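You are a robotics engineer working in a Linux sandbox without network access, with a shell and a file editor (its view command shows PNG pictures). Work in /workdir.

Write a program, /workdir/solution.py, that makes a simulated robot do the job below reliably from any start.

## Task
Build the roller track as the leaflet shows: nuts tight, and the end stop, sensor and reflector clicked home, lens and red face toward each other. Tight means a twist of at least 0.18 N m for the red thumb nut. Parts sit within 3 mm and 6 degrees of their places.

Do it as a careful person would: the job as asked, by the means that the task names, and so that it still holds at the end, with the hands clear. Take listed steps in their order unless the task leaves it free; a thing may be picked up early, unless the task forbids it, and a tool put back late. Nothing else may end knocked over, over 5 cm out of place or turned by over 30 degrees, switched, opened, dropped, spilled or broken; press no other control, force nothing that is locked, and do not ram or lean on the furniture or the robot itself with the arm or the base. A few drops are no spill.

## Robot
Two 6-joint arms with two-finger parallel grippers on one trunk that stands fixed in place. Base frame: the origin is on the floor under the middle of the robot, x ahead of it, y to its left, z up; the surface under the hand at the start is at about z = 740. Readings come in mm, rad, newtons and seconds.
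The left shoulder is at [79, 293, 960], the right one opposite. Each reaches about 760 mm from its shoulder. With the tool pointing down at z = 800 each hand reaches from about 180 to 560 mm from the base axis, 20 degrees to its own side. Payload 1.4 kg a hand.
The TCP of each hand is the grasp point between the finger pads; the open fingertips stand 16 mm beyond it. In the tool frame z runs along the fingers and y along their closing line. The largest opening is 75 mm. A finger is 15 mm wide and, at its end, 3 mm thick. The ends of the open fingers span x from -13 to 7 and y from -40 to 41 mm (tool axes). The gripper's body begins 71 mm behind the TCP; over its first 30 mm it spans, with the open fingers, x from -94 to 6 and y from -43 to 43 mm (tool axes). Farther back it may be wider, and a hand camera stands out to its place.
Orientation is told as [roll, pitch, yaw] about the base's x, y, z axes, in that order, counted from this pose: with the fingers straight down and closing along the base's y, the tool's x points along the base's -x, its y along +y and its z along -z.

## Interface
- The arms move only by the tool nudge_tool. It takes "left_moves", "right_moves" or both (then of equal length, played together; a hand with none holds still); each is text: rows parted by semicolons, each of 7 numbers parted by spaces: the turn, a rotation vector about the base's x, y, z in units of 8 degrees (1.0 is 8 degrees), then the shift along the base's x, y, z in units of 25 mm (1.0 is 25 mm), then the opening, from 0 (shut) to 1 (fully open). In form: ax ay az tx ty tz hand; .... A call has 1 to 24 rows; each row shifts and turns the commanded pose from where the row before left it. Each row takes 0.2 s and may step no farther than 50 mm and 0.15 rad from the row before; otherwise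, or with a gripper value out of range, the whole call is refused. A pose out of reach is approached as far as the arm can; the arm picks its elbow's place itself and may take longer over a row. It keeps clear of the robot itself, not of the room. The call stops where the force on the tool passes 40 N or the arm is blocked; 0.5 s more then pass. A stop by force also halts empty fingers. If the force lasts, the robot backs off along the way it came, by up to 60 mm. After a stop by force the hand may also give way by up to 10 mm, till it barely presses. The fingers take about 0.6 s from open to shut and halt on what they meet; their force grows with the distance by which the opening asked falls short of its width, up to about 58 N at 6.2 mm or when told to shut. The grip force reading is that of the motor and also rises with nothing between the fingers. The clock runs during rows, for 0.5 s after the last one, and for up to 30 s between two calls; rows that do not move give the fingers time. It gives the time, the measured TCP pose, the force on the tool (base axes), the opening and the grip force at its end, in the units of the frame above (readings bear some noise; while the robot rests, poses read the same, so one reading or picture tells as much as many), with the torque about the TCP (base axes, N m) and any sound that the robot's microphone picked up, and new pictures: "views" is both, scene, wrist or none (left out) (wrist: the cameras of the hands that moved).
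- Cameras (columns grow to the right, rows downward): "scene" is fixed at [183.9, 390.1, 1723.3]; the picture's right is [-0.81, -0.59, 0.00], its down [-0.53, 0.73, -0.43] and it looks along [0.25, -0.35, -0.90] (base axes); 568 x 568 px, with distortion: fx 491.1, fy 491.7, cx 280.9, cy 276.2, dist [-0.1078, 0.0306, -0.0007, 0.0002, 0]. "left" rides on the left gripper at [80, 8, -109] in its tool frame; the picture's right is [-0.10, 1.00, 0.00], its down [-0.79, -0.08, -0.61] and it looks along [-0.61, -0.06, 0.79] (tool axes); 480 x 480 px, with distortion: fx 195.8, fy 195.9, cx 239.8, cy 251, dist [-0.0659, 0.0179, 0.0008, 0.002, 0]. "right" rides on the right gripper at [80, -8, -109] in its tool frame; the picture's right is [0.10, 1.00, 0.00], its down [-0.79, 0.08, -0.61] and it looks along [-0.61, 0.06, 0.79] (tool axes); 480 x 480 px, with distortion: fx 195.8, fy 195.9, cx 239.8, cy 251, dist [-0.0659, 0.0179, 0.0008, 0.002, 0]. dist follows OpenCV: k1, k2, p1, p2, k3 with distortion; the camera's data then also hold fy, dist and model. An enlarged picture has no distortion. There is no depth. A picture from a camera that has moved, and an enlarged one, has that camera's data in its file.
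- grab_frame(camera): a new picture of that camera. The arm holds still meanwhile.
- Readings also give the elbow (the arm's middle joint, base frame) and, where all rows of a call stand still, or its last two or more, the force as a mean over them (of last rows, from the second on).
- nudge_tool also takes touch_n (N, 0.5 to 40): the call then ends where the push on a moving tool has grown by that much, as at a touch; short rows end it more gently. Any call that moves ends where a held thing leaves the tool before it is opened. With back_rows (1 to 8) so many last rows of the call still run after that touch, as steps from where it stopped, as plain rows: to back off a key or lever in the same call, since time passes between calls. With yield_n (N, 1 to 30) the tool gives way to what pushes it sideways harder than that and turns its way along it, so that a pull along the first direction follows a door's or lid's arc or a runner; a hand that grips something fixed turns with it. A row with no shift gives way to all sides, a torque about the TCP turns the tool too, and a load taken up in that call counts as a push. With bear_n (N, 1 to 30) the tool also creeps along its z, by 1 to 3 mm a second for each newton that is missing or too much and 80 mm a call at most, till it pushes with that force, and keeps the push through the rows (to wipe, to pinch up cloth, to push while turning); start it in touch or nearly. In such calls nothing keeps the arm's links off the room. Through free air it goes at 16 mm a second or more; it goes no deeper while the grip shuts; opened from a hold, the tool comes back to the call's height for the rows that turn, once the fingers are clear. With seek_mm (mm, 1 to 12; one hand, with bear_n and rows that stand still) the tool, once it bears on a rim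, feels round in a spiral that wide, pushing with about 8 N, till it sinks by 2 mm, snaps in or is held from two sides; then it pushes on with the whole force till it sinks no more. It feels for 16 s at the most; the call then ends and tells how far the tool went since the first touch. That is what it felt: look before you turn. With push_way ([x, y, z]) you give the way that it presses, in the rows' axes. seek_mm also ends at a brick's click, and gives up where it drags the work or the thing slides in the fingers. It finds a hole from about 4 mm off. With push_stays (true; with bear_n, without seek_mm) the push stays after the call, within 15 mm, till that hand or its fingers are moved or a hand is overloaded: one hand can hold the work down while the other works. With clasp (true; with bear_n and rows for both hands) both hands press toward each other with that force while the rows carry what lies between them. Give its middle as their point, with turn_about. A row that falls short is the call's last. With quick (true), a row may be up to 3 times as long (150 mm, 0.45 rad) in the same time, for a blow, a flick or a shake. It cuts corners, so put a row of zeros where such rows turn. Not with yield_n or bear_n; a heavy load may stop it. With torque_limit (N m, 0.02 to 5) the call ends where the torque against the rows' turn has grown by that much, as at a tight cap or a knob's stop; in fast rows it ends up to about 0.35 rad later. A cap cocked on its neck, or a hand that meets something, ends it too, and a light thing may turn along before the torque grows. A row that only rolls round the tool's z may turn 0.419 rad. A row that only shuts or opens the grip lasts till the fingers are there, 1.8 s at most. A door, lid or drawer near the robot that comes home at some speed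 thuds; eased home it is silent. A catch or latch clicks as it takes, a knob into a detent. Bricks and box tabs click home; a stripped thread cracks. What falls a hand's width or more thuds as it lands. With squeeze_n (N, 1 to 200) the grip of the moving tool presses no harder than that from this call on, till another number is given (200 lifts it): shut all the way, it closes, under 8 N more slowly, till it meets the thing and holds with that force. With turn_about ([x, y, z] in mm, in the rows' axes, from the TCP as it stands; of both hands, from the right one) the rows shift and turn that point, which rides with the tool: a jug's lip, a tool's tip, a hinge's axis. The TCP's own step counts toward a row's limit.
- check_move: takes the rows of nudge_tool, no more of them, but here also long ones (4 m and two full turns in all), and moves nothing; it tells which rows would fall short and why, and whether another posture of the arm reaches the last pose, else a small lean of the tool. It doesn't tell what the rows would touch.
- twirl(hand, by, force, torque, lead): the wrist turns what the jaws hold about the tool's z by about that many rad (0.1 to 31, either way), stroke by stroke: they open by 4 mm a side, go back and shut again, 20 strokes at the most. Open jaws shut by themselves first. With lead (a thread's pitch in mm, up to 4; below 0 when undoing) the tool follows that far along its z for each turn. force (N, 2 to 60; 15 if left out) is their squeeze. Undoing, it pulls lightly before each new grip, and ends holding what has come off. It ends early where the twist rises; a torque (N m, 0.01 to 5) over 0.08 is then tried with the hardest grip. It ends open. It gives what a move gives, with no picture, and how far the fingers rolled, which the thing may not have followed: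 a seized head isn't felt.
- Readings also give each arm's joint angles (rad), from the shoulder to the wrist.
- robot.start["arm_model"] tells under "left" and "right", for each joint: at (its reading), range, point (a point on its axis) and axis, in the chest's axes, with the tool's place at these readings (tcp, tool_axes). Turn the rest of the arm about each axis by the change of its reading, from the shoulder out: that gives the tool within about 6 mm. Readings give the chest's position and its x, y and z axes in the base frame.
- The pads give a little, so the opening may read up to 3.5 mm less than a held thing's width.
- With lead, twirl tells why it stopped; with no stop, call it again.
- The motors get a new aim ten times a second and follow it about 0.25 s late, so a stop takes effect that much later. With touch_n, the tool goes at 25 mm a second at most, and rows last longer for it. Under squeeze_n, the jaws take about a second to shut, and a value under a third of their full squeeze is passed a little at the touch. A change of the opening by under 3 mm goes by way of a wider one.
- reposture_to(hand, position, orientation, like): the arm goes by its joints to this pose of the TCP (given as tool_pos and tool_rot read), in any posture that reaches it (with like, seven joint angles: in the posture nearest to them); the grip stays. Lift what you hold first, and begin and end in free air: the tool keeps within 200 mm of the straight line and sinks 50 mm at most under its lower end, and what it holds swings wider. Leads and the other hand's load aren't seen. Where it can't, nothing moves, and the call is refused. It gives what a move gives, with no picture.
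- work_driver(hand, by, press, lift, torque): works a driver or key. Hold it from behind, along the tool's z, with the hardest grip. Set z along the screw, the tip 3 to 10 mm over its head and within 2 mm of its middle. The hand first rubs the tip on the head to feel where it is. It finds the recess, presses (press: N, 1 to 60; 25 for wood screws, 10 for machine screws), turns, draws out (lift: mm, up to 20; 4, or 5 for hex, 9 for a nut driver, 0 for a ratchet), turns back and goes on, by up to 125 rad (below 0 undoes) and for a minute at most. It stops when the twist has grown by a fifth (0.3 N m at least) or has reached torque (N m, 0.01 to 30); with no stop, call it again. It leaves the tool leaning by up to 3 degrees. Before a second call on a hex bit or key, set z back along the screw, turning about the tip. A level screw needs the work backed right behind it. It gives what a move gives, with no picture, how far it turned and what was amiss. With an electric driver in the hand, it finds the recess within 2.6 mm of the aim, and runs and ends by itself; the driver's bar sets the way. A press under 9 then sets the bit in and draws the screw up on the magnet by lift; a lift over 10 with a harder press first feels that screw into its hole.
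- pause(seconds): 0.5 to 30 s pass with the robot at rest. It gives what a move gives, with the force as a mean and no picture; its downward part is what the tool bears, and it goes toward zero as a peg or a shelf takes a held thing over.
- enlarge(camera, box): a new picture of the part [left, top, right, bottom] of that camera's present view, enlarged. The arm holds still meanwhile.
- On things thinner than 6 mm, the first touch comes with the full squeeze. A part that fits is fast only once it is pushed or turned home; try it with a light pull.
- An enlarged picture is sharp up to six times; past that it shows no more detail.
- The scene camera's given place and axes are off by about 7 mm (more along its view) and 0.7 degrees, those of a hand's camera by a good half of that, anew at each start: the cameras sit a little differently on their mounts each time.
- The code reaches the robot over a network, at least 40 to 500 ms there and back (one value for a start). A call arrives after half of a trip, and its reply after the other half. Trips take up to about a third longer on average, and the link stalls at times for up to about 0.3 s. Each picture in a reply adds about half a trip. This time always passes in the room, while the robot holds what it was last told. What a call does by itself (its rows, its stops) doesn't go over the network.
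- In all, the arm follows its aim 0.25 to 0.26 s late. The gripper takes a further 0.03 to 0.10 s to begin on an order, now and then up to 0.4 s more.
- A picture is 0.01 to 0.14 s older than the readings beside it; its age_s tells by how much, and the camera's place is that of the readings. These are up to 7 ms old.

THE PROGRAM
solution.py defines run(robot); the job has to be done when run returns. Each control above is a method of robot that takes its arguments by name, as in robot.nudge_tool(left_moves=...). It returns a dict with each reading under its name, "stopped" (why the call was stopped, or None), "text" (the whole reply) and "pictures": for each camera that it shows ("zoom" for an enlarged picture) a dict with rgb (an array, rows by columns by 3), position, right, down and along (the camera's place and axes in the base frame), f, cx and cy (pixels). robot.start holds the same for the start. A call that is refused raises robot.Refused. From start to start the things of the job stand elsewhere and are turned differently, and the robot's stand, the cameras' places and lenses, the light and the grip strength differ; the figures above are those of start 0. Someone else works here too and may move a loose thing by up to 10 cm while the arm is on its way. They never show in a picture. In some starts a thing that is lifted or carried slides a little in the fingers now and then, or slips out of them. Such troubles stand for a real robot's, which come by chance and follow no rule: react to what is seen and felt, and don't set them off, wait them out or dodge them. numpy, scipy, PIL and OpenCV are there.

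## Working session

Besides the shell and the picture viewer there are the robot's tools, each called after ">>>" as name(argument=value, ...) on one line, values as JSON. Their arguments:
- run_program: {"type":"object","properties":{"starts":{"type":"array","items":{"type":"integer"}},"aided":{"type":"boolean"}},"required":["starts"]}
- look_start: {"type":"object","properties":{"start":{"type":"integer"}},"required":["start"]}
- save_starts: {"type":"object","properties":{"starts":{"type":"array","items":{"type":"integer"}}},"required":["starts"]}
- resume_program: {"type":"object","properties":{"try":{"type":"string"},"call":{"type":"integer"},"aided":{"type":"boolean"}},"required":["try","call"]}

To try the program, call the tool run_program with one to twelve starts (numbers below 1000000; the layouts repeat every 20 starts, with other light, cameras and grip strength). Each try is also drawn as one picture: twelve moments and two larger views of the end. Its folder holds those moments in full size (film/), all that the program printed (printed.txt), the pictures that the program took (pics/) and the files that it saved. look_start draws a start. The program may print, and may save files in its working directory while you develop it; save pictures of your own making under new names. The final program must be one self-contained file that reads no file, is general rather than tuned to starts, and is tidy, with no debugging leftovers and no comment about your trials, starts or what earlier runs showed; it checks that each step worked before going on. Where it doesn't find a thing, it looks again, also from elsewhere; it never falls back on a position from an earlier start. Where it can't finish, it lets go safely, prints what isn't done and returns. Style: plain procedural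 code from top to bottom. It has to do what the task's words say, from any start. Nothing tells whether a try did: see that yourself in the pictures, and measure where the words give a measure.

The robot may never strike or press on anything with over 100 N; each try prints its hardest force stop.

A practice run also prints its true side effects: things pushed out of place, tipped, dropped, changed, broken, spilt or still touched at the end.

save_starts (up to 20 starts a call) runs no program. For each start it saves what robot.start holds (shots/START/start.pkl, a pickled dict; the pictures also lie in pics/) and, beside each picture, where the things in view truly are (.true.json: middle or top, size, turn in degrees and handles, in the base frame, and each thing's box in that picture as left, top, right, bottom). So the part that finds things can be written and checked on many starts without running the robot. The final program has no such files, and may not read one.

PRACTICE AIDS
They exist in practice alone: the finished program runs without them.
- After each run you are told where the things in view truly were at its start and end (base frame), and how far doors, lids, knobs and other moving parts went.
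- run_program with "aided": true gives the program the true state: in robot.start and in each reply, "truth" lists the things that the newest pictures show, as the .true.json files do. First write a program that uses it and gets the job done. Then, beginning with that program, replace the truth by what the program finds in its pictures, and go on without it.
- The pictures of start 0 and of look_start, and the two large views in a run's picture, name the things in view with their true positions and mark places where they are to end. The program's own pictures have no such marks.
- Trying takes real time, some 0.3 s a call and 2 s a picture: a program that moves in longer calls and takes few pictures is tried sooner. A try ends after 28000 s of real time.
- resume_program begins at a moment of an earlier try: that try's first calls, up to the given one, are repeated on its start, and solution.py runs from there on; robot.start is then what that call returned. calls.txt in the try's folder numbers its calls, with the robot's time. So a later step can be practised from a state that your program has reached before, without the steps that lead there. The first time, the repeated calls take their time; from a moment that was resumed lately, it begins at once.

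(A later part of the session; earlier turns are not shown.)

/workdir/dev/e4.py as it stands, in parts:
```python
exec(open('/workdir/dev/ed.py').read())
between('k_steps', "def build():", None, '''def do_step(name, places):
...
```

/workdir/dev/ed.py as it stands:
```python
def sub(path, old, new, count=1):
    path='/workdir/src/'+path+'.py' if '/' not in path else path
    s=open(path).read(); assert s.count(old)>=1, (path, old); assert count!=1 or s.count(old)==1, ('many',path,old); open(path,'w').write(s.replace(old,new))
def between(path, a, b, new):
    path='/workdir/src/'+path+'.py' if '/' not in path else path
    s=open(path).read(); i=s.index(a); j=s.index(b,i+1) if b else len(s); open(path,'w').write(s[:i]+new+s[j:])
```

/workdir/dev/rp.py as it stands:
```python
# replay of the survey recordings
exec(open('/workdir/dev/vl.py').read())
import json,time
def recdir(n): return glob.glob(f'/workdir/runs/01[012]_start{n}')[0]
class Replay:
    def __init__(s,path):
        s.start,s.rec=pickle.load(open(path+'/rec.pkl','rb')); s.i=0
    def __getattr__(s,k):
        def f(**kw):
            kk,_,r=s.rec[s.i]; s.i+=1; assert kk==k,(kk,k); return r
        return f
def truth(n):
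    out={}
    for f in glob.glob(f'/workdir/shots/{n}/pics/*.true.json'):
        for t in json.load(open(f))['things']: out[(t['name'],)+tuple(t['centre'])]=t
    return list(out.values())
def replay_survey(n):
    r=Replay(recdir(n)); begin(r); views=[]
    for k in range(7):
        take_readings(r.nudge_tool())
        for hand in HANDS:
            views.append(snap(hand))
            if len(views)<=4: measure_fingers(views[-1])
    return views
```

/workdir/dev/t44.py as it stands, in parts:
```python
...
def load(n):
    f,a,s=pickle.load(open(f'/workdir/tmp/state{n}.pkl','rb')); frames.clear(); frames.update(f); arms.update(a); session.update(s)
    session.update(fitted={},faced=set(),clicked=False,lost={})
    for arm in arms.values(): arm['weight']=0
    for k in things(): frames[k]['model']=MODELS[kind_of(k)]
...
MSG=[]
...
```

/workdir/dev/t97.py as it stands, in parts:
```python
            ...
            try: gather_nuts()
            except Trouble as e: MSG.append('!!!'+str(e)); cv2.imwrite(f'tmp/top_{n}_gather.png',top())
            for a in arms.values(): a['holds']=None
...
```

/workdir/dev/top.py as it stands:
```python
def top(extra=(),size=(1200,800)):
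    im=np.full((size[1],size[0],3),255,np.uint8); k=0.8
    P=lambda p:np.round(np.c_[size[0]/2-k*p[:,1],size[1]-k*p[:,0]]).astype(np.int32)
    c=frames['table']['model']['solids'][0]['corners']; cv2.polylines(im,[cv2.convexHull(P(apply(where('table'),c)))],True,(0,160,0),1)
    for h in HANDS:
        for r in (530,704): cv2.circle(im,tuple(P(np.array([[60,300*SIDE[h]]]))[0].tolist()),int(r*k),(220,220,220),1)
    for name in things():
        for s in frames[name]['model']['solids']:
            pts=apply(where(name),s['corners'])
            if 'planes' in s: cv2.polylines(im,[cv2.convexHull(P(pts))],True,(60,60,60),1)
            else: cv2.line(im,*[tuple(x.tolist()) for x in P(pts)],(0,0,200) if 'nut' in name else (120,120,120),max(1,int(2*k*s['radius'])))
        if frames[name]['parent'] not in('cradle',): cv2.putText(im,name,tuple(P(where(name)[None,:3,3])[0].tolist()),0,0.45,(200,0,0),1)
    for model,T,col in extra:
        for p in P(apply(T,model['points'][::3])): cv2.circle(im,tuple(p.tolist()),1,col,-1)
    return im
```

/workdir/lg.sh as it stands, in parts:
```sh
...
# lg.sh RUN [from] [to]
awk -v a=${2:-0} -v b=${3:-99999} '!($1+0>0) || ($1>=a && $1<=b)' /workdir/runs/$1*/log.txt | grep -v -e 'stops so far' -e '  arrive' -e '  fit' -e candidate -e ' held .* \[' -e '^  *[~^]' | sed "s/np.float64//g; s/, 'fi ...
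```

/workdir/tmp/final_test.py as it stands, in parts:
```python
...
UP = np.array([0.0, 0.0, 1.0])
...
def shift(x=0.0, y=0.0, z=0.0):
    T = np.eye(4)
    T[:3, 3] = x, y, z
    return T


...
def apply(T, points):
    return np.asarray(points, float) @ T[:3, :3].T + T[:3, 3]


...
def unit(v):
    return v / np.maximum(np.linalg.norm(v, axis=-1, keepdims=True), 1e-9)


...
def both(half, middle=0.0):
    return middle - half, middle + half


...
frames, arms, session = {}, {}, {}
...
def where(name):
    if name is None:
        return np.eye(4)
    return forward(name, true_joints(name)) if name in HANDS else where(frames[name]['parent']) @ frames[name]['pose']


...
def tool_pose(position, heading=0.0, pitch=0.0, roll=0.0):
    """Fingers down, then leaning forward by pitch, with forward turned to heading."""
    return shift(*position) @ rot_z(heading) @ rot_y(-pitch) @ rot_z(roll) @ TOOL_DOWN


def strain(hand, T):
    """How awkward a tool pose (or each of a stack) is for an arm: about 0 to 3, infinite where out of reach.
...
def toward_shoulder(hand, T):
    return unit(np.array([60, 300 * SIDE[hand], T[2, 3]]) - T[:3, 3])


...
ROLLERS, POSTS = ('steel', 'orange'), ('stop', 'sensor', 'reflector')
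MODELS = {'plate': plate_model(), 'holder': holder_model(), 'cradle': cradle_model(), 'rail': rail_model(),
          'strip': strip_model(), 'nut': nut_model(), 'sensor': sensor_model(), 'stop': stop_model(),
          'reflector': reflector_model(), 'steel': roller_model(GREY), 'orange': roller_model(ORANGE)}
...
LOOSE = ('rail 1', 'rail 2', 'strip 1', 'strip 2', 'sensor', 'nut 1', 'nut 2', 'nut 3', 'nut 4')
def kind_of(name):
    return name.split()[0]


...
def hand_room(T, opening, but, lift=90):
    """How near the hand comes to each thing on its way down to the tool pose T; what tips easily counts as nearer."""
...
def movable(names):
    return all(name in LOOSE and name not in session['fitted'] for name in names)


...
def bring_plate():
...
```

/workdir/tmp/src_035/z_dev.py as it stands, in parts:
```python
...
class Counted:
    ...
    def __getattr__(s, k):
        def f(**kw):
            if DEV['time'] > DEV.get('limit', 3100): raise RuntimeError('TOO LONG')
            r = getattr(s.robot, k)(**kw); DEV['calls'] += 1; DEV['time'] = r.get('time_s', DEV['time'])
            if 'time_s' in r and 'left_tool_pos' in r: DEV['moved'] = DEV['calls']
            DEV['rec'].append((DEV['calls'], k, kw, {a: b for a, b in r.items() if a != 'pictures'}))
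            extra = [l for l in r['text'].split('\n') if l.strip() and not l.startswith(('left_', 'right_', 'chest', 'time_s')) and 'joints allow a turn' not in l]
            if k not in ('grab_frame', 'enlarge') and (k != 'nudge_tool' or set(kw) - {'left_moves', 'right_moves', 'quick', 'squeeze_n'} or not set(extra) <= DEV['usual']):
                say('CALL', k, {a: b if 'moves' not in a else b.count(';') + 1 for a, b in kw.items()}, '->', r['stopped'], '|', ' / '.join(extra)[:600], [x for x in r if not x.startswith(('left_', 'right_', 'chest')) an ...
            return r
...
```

```bash
cd /workdir && cat dev/t44.py; ls -la tmp/top_7_* ; (python dev/t97.py - 8 9 > tmp/dry_c.txt 2>&1 &)
```

```text
# offline dry run of the whole plan on the surveyed layouts
exec(open('/workdir/dev/rp.py').read())
def load(n):
    f,a,s=pickle.load(open(f'/workdir/tmp/state{n}.pkl','rb')); frames.clear(); frames.update(f); arms.update(a); session.update(s)
    session.update(fitted={},faced=set(),clicked=False,lost={})
    for arm in arms.values(): arm['weight']=0
    for k in things(): frames[k]['model']=MODELS[kind_of(k)]
def setpose(name,T): frames[name].update(parent='table',pose=inverse(where('table'))@T)
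MSG=[]
def desc(hand,grip,T,how='held'):
    G=T@grip[how]; return f"{hand[0]}{grip['pitch']}{'t' if grip['width']==25.8 else ''}/{strain(hand,G):.1f}"
def make_out(name): pass
def teleport(hand,T):
    a=arms[hand]; a['read']=joints_for(hand,T)-a['offsets']; a['play']=np.zeros(6); a['wobble']=np.zeros(6)
def take_up(hand,name,grip):
    MSG.append(f"{name}:"+desc(hand,grip,where(name),'taken')+('' if np.allclose(grip['taken'],grip['held']) else 'LEAN%.0f'%np.degrees(np.linalg.norm(gap(grip['taken'],grip['held'])[3:]))))
    teleport(hand,raised(hand,where(name)@grip['taken'],25)); frames[name].update(parent=hand,pose=inverse(grip['held'])); arms[hand].update(holds=name,grip=grip)
def set_down(hand,pose):
    name=arms[hand]['holds']; arms[hand]['holds']=None
    MSG.append('park(%.0f,%.0f,%.0f%s)%s;'%(*pose[:2,3],pose[2,3]-where('table')[2,3],'' if pose[2,2]>.99 else ' tilt%.0f'%np.degrees(np.arccos(pose[2,2])),desc(hand,arms[hand]['grip'],pose)))
    if 0.7<pose[2,2]<0.999: pose=shift(*pose[:2,3],where('table')[2,3]+9*(kind_of(name) in ROLLERS))@rot_z(yaw_of(pose))
    elif 0.05<abs(pose[2,2])<0.999:
        tilt=rot_x(90*np.sign(pose[2,1])); pose=shift(*pose[:2,3],where('table')[2,3]-lowest_of(name,tilt))@rot_z(yaw_of(pose))@tilt
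    setpose(name,pose)
def drag(hand,name,tool,way,length):
    stick=arms[hand]['holds']
    MSG.append('%s:%s%d@%.0f/%.1f;'%(name,'rake' if stick else 'drag',length,np.degrees(np.arccos(-tool[2,2])),strain(hand,tool))); setpose(name,shift(*(length-6*bool(stick))*way)@where(name))
    teleport(hand,raised(hand,shift(*length*way)@tool,40))
def draw_plate(goal): setpose('plate',goal)
def dry_fit(name,places):
    kind=kind_of(name)
    try:
        endings = holds(name, [where('plate') @ place for place in places], final_grips(name), 'held', ENTRIES[kind][1] + 10, 30)
        hand=fetch(name,endings); grip=arms[hand]['grip']; arms[hand]['holds']=None
        place=min(places,key=lambda p:strain(hand,where('plate')@p@grip['held'])); MSG.append('-> '+desc(hand,grip,where('plate')@place))
        if not holdable(name,where('plate')@place,grip,'held'): MSG.append('!!!COLLIDES')
    except Trouble as e:
        MSG.append('!!!'+str(e)); place=places[0]
        for a in arms.values(): a['holds']=None
    frames[name].update(parent='plate',pose=place); session['fitted'][name]=place
    return place
if __name__=='__main__':
  for n in map(int,sys.argv[1:]):
    load(n); t=time.time(); MSG.clear()
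    try: bring_plate()
    except Trouble as e: MSG.append('!!!'+str(e)); setpose('plate',plate_goal())
    print('L',n,'plate',where('plate')[:2,3].round(),*[m for m in MSG if '!' in m or 'drag' in m],len(MSG)); worst=0
    for kind,places in leaflet():
        MSG.clear()
        if kind=='strip' and not any(kind_of(x)=='strip' for x in session['fitted']):
            try: gather_nuts()
            except Trouble as e: MSG.append('!!!'+str(e))
            if MSG: print('    GATHER',' '.join(MSG), [round(reach_to(where(x)[:3,3])) for x in things('nut')]); MSG.clear()
        name=next_part(kind,places[0]); dry_fit(name,places)
        if kind=='nut' and max(len(turning_range(h,name)) for h in HANDS)<80: MSG.append('!range%d'%(2.5*max(len(turning_range(h,name)) for h in HANDS)))
        m=' '.join(MSG)
        if len(MSG)>5 or '!' in m or re.search(r'/(2.[3-9]|3\.)',m) or len(sys.argv)==2: print('    ',m)
    print('     %.0f s'%(time.time()-t),flush=True)
-rw-r--r-- 1 agent agent 43075 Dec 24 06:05 tmp/top_7_10.png
-rw-r--r-- 1 agent agent 42294 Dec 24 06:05 tmp/top_7_13.png
-rw-r--r-- 1 agent agent 42077 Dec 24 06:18 tmp/top_7_14.png
-rw-r--r-- 1 agent agent 43733 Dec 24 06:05 tmp/top_7_9.png
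-rw-r--r-- 1 agent agent 42245 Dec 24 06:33 tmp/top_7_gather.png
```

View /workdir/tmp/top_7_gather.png

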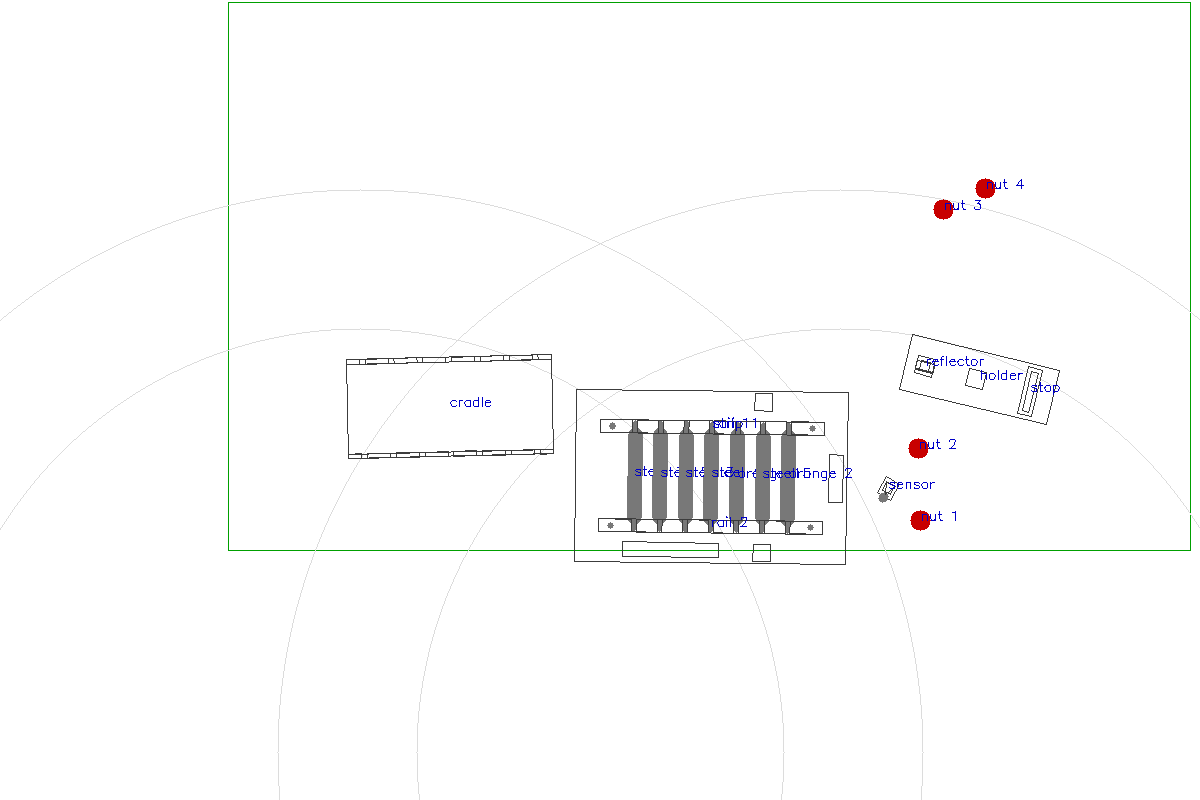

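```bash
cd /workdir && cat > /tmp/d7.py <<'EOF'
import re
s=open('dev/t97.py').read()
s=s.replace("except Trouble as e: MSG.append('!!!'+str(e)); cv2.imwrite(f'tmp/top_{n}_gather.png',top())","""except Trouble as e:
                MSG.append('!!!'+str(e))
                for k in list(session['lost']): frames[k]['model']=MODELS[kind_of(k)]; del session['lost'][k]
                cv2.imwrite(f'tmp/top_{n}_gather.png',top())""")
open('dev/t97.py','w').write(s)
EOF
python /tmp/d7.py; ALL=1 python dev/t97.py - 7 | cut -c1-600
```

```text
L 7 - moves 40 106 s plate [ 404. -139.]  4
      rail 1:l40/0.2 -> l40/0.2
      rail 2:drag80@68/0.9; rail 2:l60t/0.2 park(650,360,0)l60t/0.3; rail 2:l30/0.2 -> l30/0.5
      steel 5:r20/0.3LEAN15 -> r20/0.0
      steel 4:l10/0.0LEAN20 -> l10/0.3
      steel 1:l10/0.0LEAN10 -> l10/0.0
      orange 2:r30/0.3LEAN15 -> r30/0.3
      orange 1:l20/0.0LEAN20 -> l20/0.4
      strip 1:r0/1.8LEAN13 park(550,-180,0)r0/0.0; strip 1:r10/0.1 -> r10/0.1
      GATHER strip 2:drag20@35/6.5; !!!there is no way to fetch the strip 2[307, 392, 691, 728]
      !!!there is no way to fetch the strip 2
      nut 1:r15/0.2 -> r15/0.0
      nut 2:r0/0.0 -> r0/0.0
      !!!there is no way to fetch the nut 3
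      !!!there is no way to fetch the nut 4
      stop:r20/0.0 -> r20/0.0
      sensor:r0/0.2 -> r0/0.0
      reflector:r20/0.0 -> r20/0.0
```

View /workdir/tmp/top_7_gather.png

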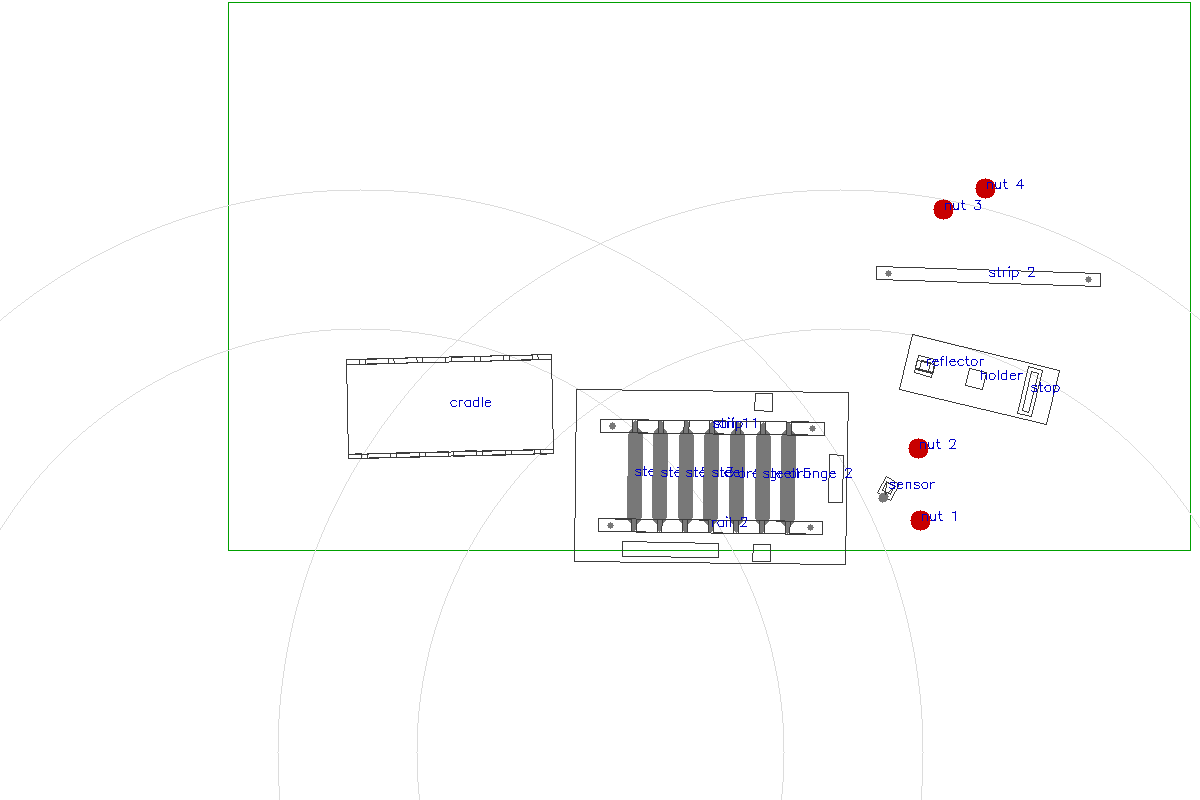

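```bash
cd /workdir && cat tmp/dry_b.txt tmp/dry_c.txt | tail -5 | cut -c1-330; python - <<'EOF'
import pickle
f,a,s=pickle.load(open('/workdir/tmp/state7.pkl','rb'))
for h in a: print(h,a[h]['offsets'])
for k in f:
    if 'view' not in k: print(k, f[k]['pose'][:3,3].round())
EOF
```

```text
L 15 - moves 43 47 s plate [430. -75.]  4
L 16 - moves 40 41 s plate [420.  84.]  0
L 17 - moves 46 52 s plate [421. -86.]  4
L 18 - moves 43 77 s plate [442.  14.]  0
L 8 - moves 38 73 s plate [444. -36.]  4
left [ 0.00144634  0.00502101 -0.01022329  0.05636974 -0.02227637 -0.01829304]
right [ 0.00129811  0.00213619  0.01565725  0.06480369  0.04550677 -0.01635485]
table [  0.   0. 738.]
left camera [  83.    7. -108.]
right camera [  79.   -5. -105.]
plate [ 569. -139.   -0.]
holder [ 526. -474.   -0.]
stop [65. -0.  6.]
reflector [-70.   1.   6.]
cradle [492. 188.  -0.]
orange 1 [-72.  -0.  20.]
orange 2 [73.  3. 20.]
steel 1 [-109.   -0.   20.]
steel 2 [-36.  -1.  20.]
steel 3 [ 0. -1. 20.]
steel 4 [36. -1. 20.]
steel 5 [108.   1.  20.]
rail 1 [491. 402.   0.]
rail 2 [800. 224.   0.]
strip 1 [ 629. -478.    0.]
strip 2 [ 675. -486.    0.]
sensor [ 368. -172.    1.]
nut 1 [ 360. -326.    0.]
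nut 2 [ 440. -398.    0.]
nut 3 [ 739. -429.   -0.]
nut 4 [ 765. -482.   -0.]
```

```bash
cd /workdir && cat > /tmp/d7.py <<'EOF'
import sys
__name__='x'
exec(open('/workdir/dev/t44.py').read())
load(7); bring_plate()
frames['strip 1']['model']=None
name='strip 2'; hand='right'
for dx in (0,20,40):
  pose=shift(-dx,0,0)@where(name); points = apply(pose, frames[name]['model']['points']); middle = (points.min(0) + points.max(0)) / 2
  inward, across = toward_shoulder(hand, pose), unit(np.cross(UP, pose[:3, 0])); across *= np.sign(across @ inward)
  back, tip = across, middle - (np.ptp(points @ across) / 2 + 5) * across
  for roll in both(90):
    for pitch in range(20,60,3):
        T=tool_pose(tip, np.degrees(np.arctan2(-back[1], -back[0])), pitch, roll) @ shift(0, 0, -16)
        if strain(hand,T)<np.inf: print(dx,roll,pitch,round(float(strain(hand,T)),1),{k:round(v,1) for k,v in hand_room(T,0,[name],30).items() if k in POSTS})
EOF
python /tmp/d7.py | sed 's/np.float64//g'
```

```text
0 -90.0 35 6.5 {'stop': (23.8), 'reflector': (20.7)}
0 -90.0 38 1.3 {'stop': (17.3), 'reflector': (14.7)}
0 -90.0 41 0.6 {'stop': (10.6), 'reflector': (8.7)}
0 -90.0 44 0.2 {'stop': (3.6), 'reflector': (3.3)}
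0 -90.0 47 0.1 {'stop': (-0.2), 'reflector': (-2.5)}
0 -90.0 50 0.1 {'stop': (-3.4), 'reflector': (-8.4)}
0 -90.0 53 0.1 {'stop': (-5.6), 'reflector': (-15.6)}
0 -90.0 56 0.1 {'stop': (-7.3), 'reflector': (-18.0)}
0 -90.0 59 0.1 {'stop': (-13.8), 'reflector': (-18.9)}
0 90.0 29 1.8 {'stop': (62.9), 'reflector': (18.4)}
0 90.0 32 0.7 {'stop': (56.2), 'reflector': (13.0)}
0 90.0 35 0.2 {'stop': (49.2), 'reflector': (7.9)}
0 90.0 38 0.1 {'stop': (42.0), 'reflector': (3.2)}
0 90.0 41 0.1 {'stop': (21.0), 'reflector': (-1.7)}
0 90.0 44 0.1 {'stop': (14.7), 'reflector': (-5.5)}
0 90.0 47 0.1 {'stop': (8.9), 'reflector': (-8.1)}
0 90.0 50 0.1 {'stop': (5.9), 'reflector': (-10.8)}
0 90.0 53 0.1 {'stop': (0.4), 'reflector': (-17.4)}
0 90.0 56 0.1 {'stop': (-5.8), 'reflector': (-25.1)}
0 90.0 59 0.1 {'stop': (-13.8), 'reflector': (-26.3)}
20 -90.0 29 11.6 {'stop': (18.3), 'reflector': (20.0)}
20 -90.0 32 1.5 {'stop': (15.0), 'reflector': (14.9)}
20 -90.0 35 0.6 {'stop': (12.1), 'reflector': (9.5)}
20 -90.0 38 0.2 {'stop': (8.7), 'reflector': (3.9)}
20 -90.0 41 0.1 {'stop': (3.4), 'reflector': (-2.0)}
20 -90.0 44 0.1 {'stop': (-3.5), 'reflector': (-6.5)}
20 -90.0 47 0.1 {'stop': (-10.6), 'reflector': (-13.0)}
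20 -90.0 50 0.1 {'stop': (-17.8), 'reflector': (-15.6)}
20 -90.0 53 0.1 {'stop': (-20.3), 'reflector': (-17.3)}
20 -90.0 56 0.1 {'stop': (-21.5), 'reflector': (-23.0)}
20 -90.0 59 0.1 {'stop': (-24.2), 'reflector': (-24.1), 'sensor': 990.0}
20 90.0 23 5.6 {'stop': (57.1), 'reflector': (16.0)}
20 90.0 26 1.0 {'stop': (51.4), 'reflector': (10.9)}
20 90.0 29 0.3 {'stop': (45.4), 'reflector': (5.6)}
20 90.0 32 0.1 {'stop': (39.2), 'reflector': (0.0)}
20 90.0 35 0.1 {'stop': (21.6), 'reflector': (-2.3)}
20 90.0 38 0.1 {'stop': (17.0), 'reflector': (-9.5)}
20 90.0 41 0.1 {'stop': (12.7), 'reflector': (-16.8)}
20 90.0 44 0.1 {'stop': (7.4), 'reflector': (-17.3)}
20 90.0 47 0.1 {'stop': (2.1), 'reflector': (-18.8)}
20 90.0 50 0.1 {'stop': (-2.6), 'reflector': (-21.4)}
20 90.0 53 0.1 {'stop': (-9.2), 'reflector': (-25.4)}
20 90.0 56 0.1 {'stop': (-16.6), 'reflector': (-25.7)}
20 90.0 59 0.1 {'stop': (-23.1), 'reflector': (-25.7), 'sensor': 990.0}
40 -90.0 26 2.1 {'stop': (14.8), 'reflector': (11.9)}
40 -90.0 29 0.8 {'stop': (9.8), 'reflector': (6.8)}
40 -90.0 32 0.3 {'stop': (4.7), 'reflector': (1.9)}
40 -90.0 35 0.1 {'stop': (-0.7), 'reflector': (-2.7)}
40 -90.0 38 0.1 {'stop': (-6.2), 'reflector': (-7.1)}
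40 -90.0 41 0.1 {'stop': (-11.2), 'reflector': (-13.0)}
40 -90.0 44 0.1 {'stop': (-14.6), 'reflector': (-15.0)}
40 -90.0 47 0.1 {'stop': (-19.4), 'reflector': (-20.6)}
40 -90.0 50 0.1 {'stop': (-24.1), 'reflector': (-20.1), 'sensor': 990.0}
40 -90.0 53 0.1 {'stop': (-24.7), 'reflector': (-20.1), 'sensor': 990.0}
40 -90.0 56 0.1 {'stop': (-23.6), 'reflector': (-20.4), 'sensor': 990.0}
40 -90.0 59 0.1 {'stop': (-27.5), 'reflector': (-18.9), 'sensor': 990.0}
40 90.0 20 1.5 {'stop': (43.7), 'reflector': (6.1)}
40 90.0 23 0.5 {'stop': (38.7), 'reflector': (1.2)}
40 90.0 26 0.1 {'stop': (33.4), 'reflector': (-2.4)}
40 90.0 29 0.1 {'stop': (17.6), 'reflector': (-6.0)}
40 90.0 32 0.1 {'stop': (13.1), 'reflector': (-12.3)}
40 90.0 35 0.1 {'stop': (8.5), 'reflector': (-17.5)}
40 90.0 38 0.1 {'stop': (3.6), 'reflector': (-21.0)}
40 90.0 41 0.1 {'stop': (-0.4), 'reflector': (-24.5)}
40 90.0 44 0.1 {'stop': (-3.4), 'reflector': (-24.2)}
40 90.0 47 0.1 {'stop': (-8.3), 'reflector': (-24.9)}
40 90.0 50 0.1 {'stop': (-14.7), 'reflector': (-25.0), 'sensor': 990.0}
40 90.0 53 0.1 {'stop': (-19.3), 'reflector': (-24.8), 'sensor': 990.0}
40 90.0 56 0.1 {'stop': (-23.5), 'reflector': (-24.8), 'sensor': 990.0}
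40 90.0 59 0.1 {'stop': (-26.5), 'reflector': (-24.7), 'sensor': 990.0}
```

```bash
cd /workdir && python - <<'EOF'
exec(open('dev/ed.py').read())
sub('h_plan',"return all(name in LOOSE and name not in session['fitted'] for name in names)","return all(name in LOOSE + POSTS and name not in session['fitted'] for name in names)")
EOF
(ALL=1 python dev/t97.py - 7 | cut -c1-700 > tmp/dry_a.txt &) ; python dev/t97.py 0.08 7 | cut -c1-700; sleep 5; cat tmp/dry_a.txt; tail -n 3 tmp/dry_b.txt tmp/dry_c.txt
```

```text
L 7 0.08 moves 63 125 s plate [ 404. -139.]  4
      GATHER reflector:r20/0.0 park(470,-340,0)r20/0.0; strip 2:drag60@29/3.7; strip 2:r10/1.4LEAN13 park(550,-200,0)r10/0.1; strip 2:r25/0.2 nut 3:rake45@25/0.2; park(670,-340,0)r25/0.1; nut 3:r47/1.5 park(430,-560,0)r47/0.1; strip 2:r25/0.1 nut 4:rake45@25/1.7; nut 4:rake45@25/1.2; park(650,-400,0)r25/0.1; strip 2:r40/0.1 park(630,-380,0)r40/0.2; strip 2:r45/0.2 nut 4:rake44@45/0.2; park(630,-380,0)r45/0.2;[307, 392, 452, 667]
L 7 - moves 63 125 s plate [ 404. -139.]  4
      rail 1:l40/0.2 -> l40/0.2
      rail 2:drag80@68/0.9; rail 2:l60t/0.2 park(650,360,0)l60t/0.3; rail 2:l30/0.2 -> l30/0.5
      steel 5:r20/0.3LEAN15 -> r20/0.0
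      steel 4:l10/0.0LEAN20 -> l10/0.3
      steel 1:l10/0.0LEAN10 -> l10/0.0
      orange 2:r30/0.3LEAN15 -> r30/0.3
      orange 1:l20/0.0LEAN20 -> l20/0.4
      reflector:r20/0.0 park(550,-280,0)r20/0.0; strip 1:drag20@26/0.0; strip 1:r10/0.6LEAN13 -> r10/0.1
      GATHER reflector:r20/0.0 park(470,-340,0)r20/0.0; strip 2:drag60@29/1.8; strip 2:r10/1.1LEAN13 park(550,-200,0)r10/0.1; strip 2:r25/0.2 nut 3:rake45@25/0.2; park(670,-340,0)r25/0.1; nut 3:r47/1.2 park(430,-560,0)r47/0.1; strip 2:r25/0.1 nut 4:rake45@25/1.3; nut 4:rake45@25/0.9; park(650,-400,0)r25/0.1; strip 2:r30/0.1 park(630,-380,0)r30/0.3; strip 2:r45/0.2 nut 4:rake44@45/0.2; park(630,-380,0)r45/0.2;[307, 392, 452, 667]
      strip 2:r30/0.3 -> r30/0.3
      nut 1:r15/0.2 -> r15/0.0
      nut 2:r0/0.0 -> r0/0.0
      nut 3:r0/0.0 -> r0/0.0
      nut 4:r47/0.9 park(430,-560,0)r47/0.1; nut 4:r0/0.0 -> r0/0.0
      stop:r20/0.0 -> r20/0.0
      sensor:r0/0.2 -> r0/0.0
      reflector:r0/0.0 -> r0/0.0
==> tmp/dry_b.txt <==
L 17 - moves 46 52 s plate [421. -86.]  4
L 18 - moves 43 77 s plate [442.  14.]  0
L 19 - moves 40 71 s plate [444. -28.]  2

==> tmp/dry_c.txt <==
L 8 - moves 38 73 s plate [444. -36.]  4
L 9 - moves 44 77 s plate [444.  24.]  4
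```

```bash
cd /workdir && sed -i "s/DEV.get('limit', 3100)/DEV.get('limit', 4300)/" src/z_dev.py && ./mk.sh s4 && cp -r src tmp/src_036
```

```text
undefined: []
unused: ['sigmas_of']
```

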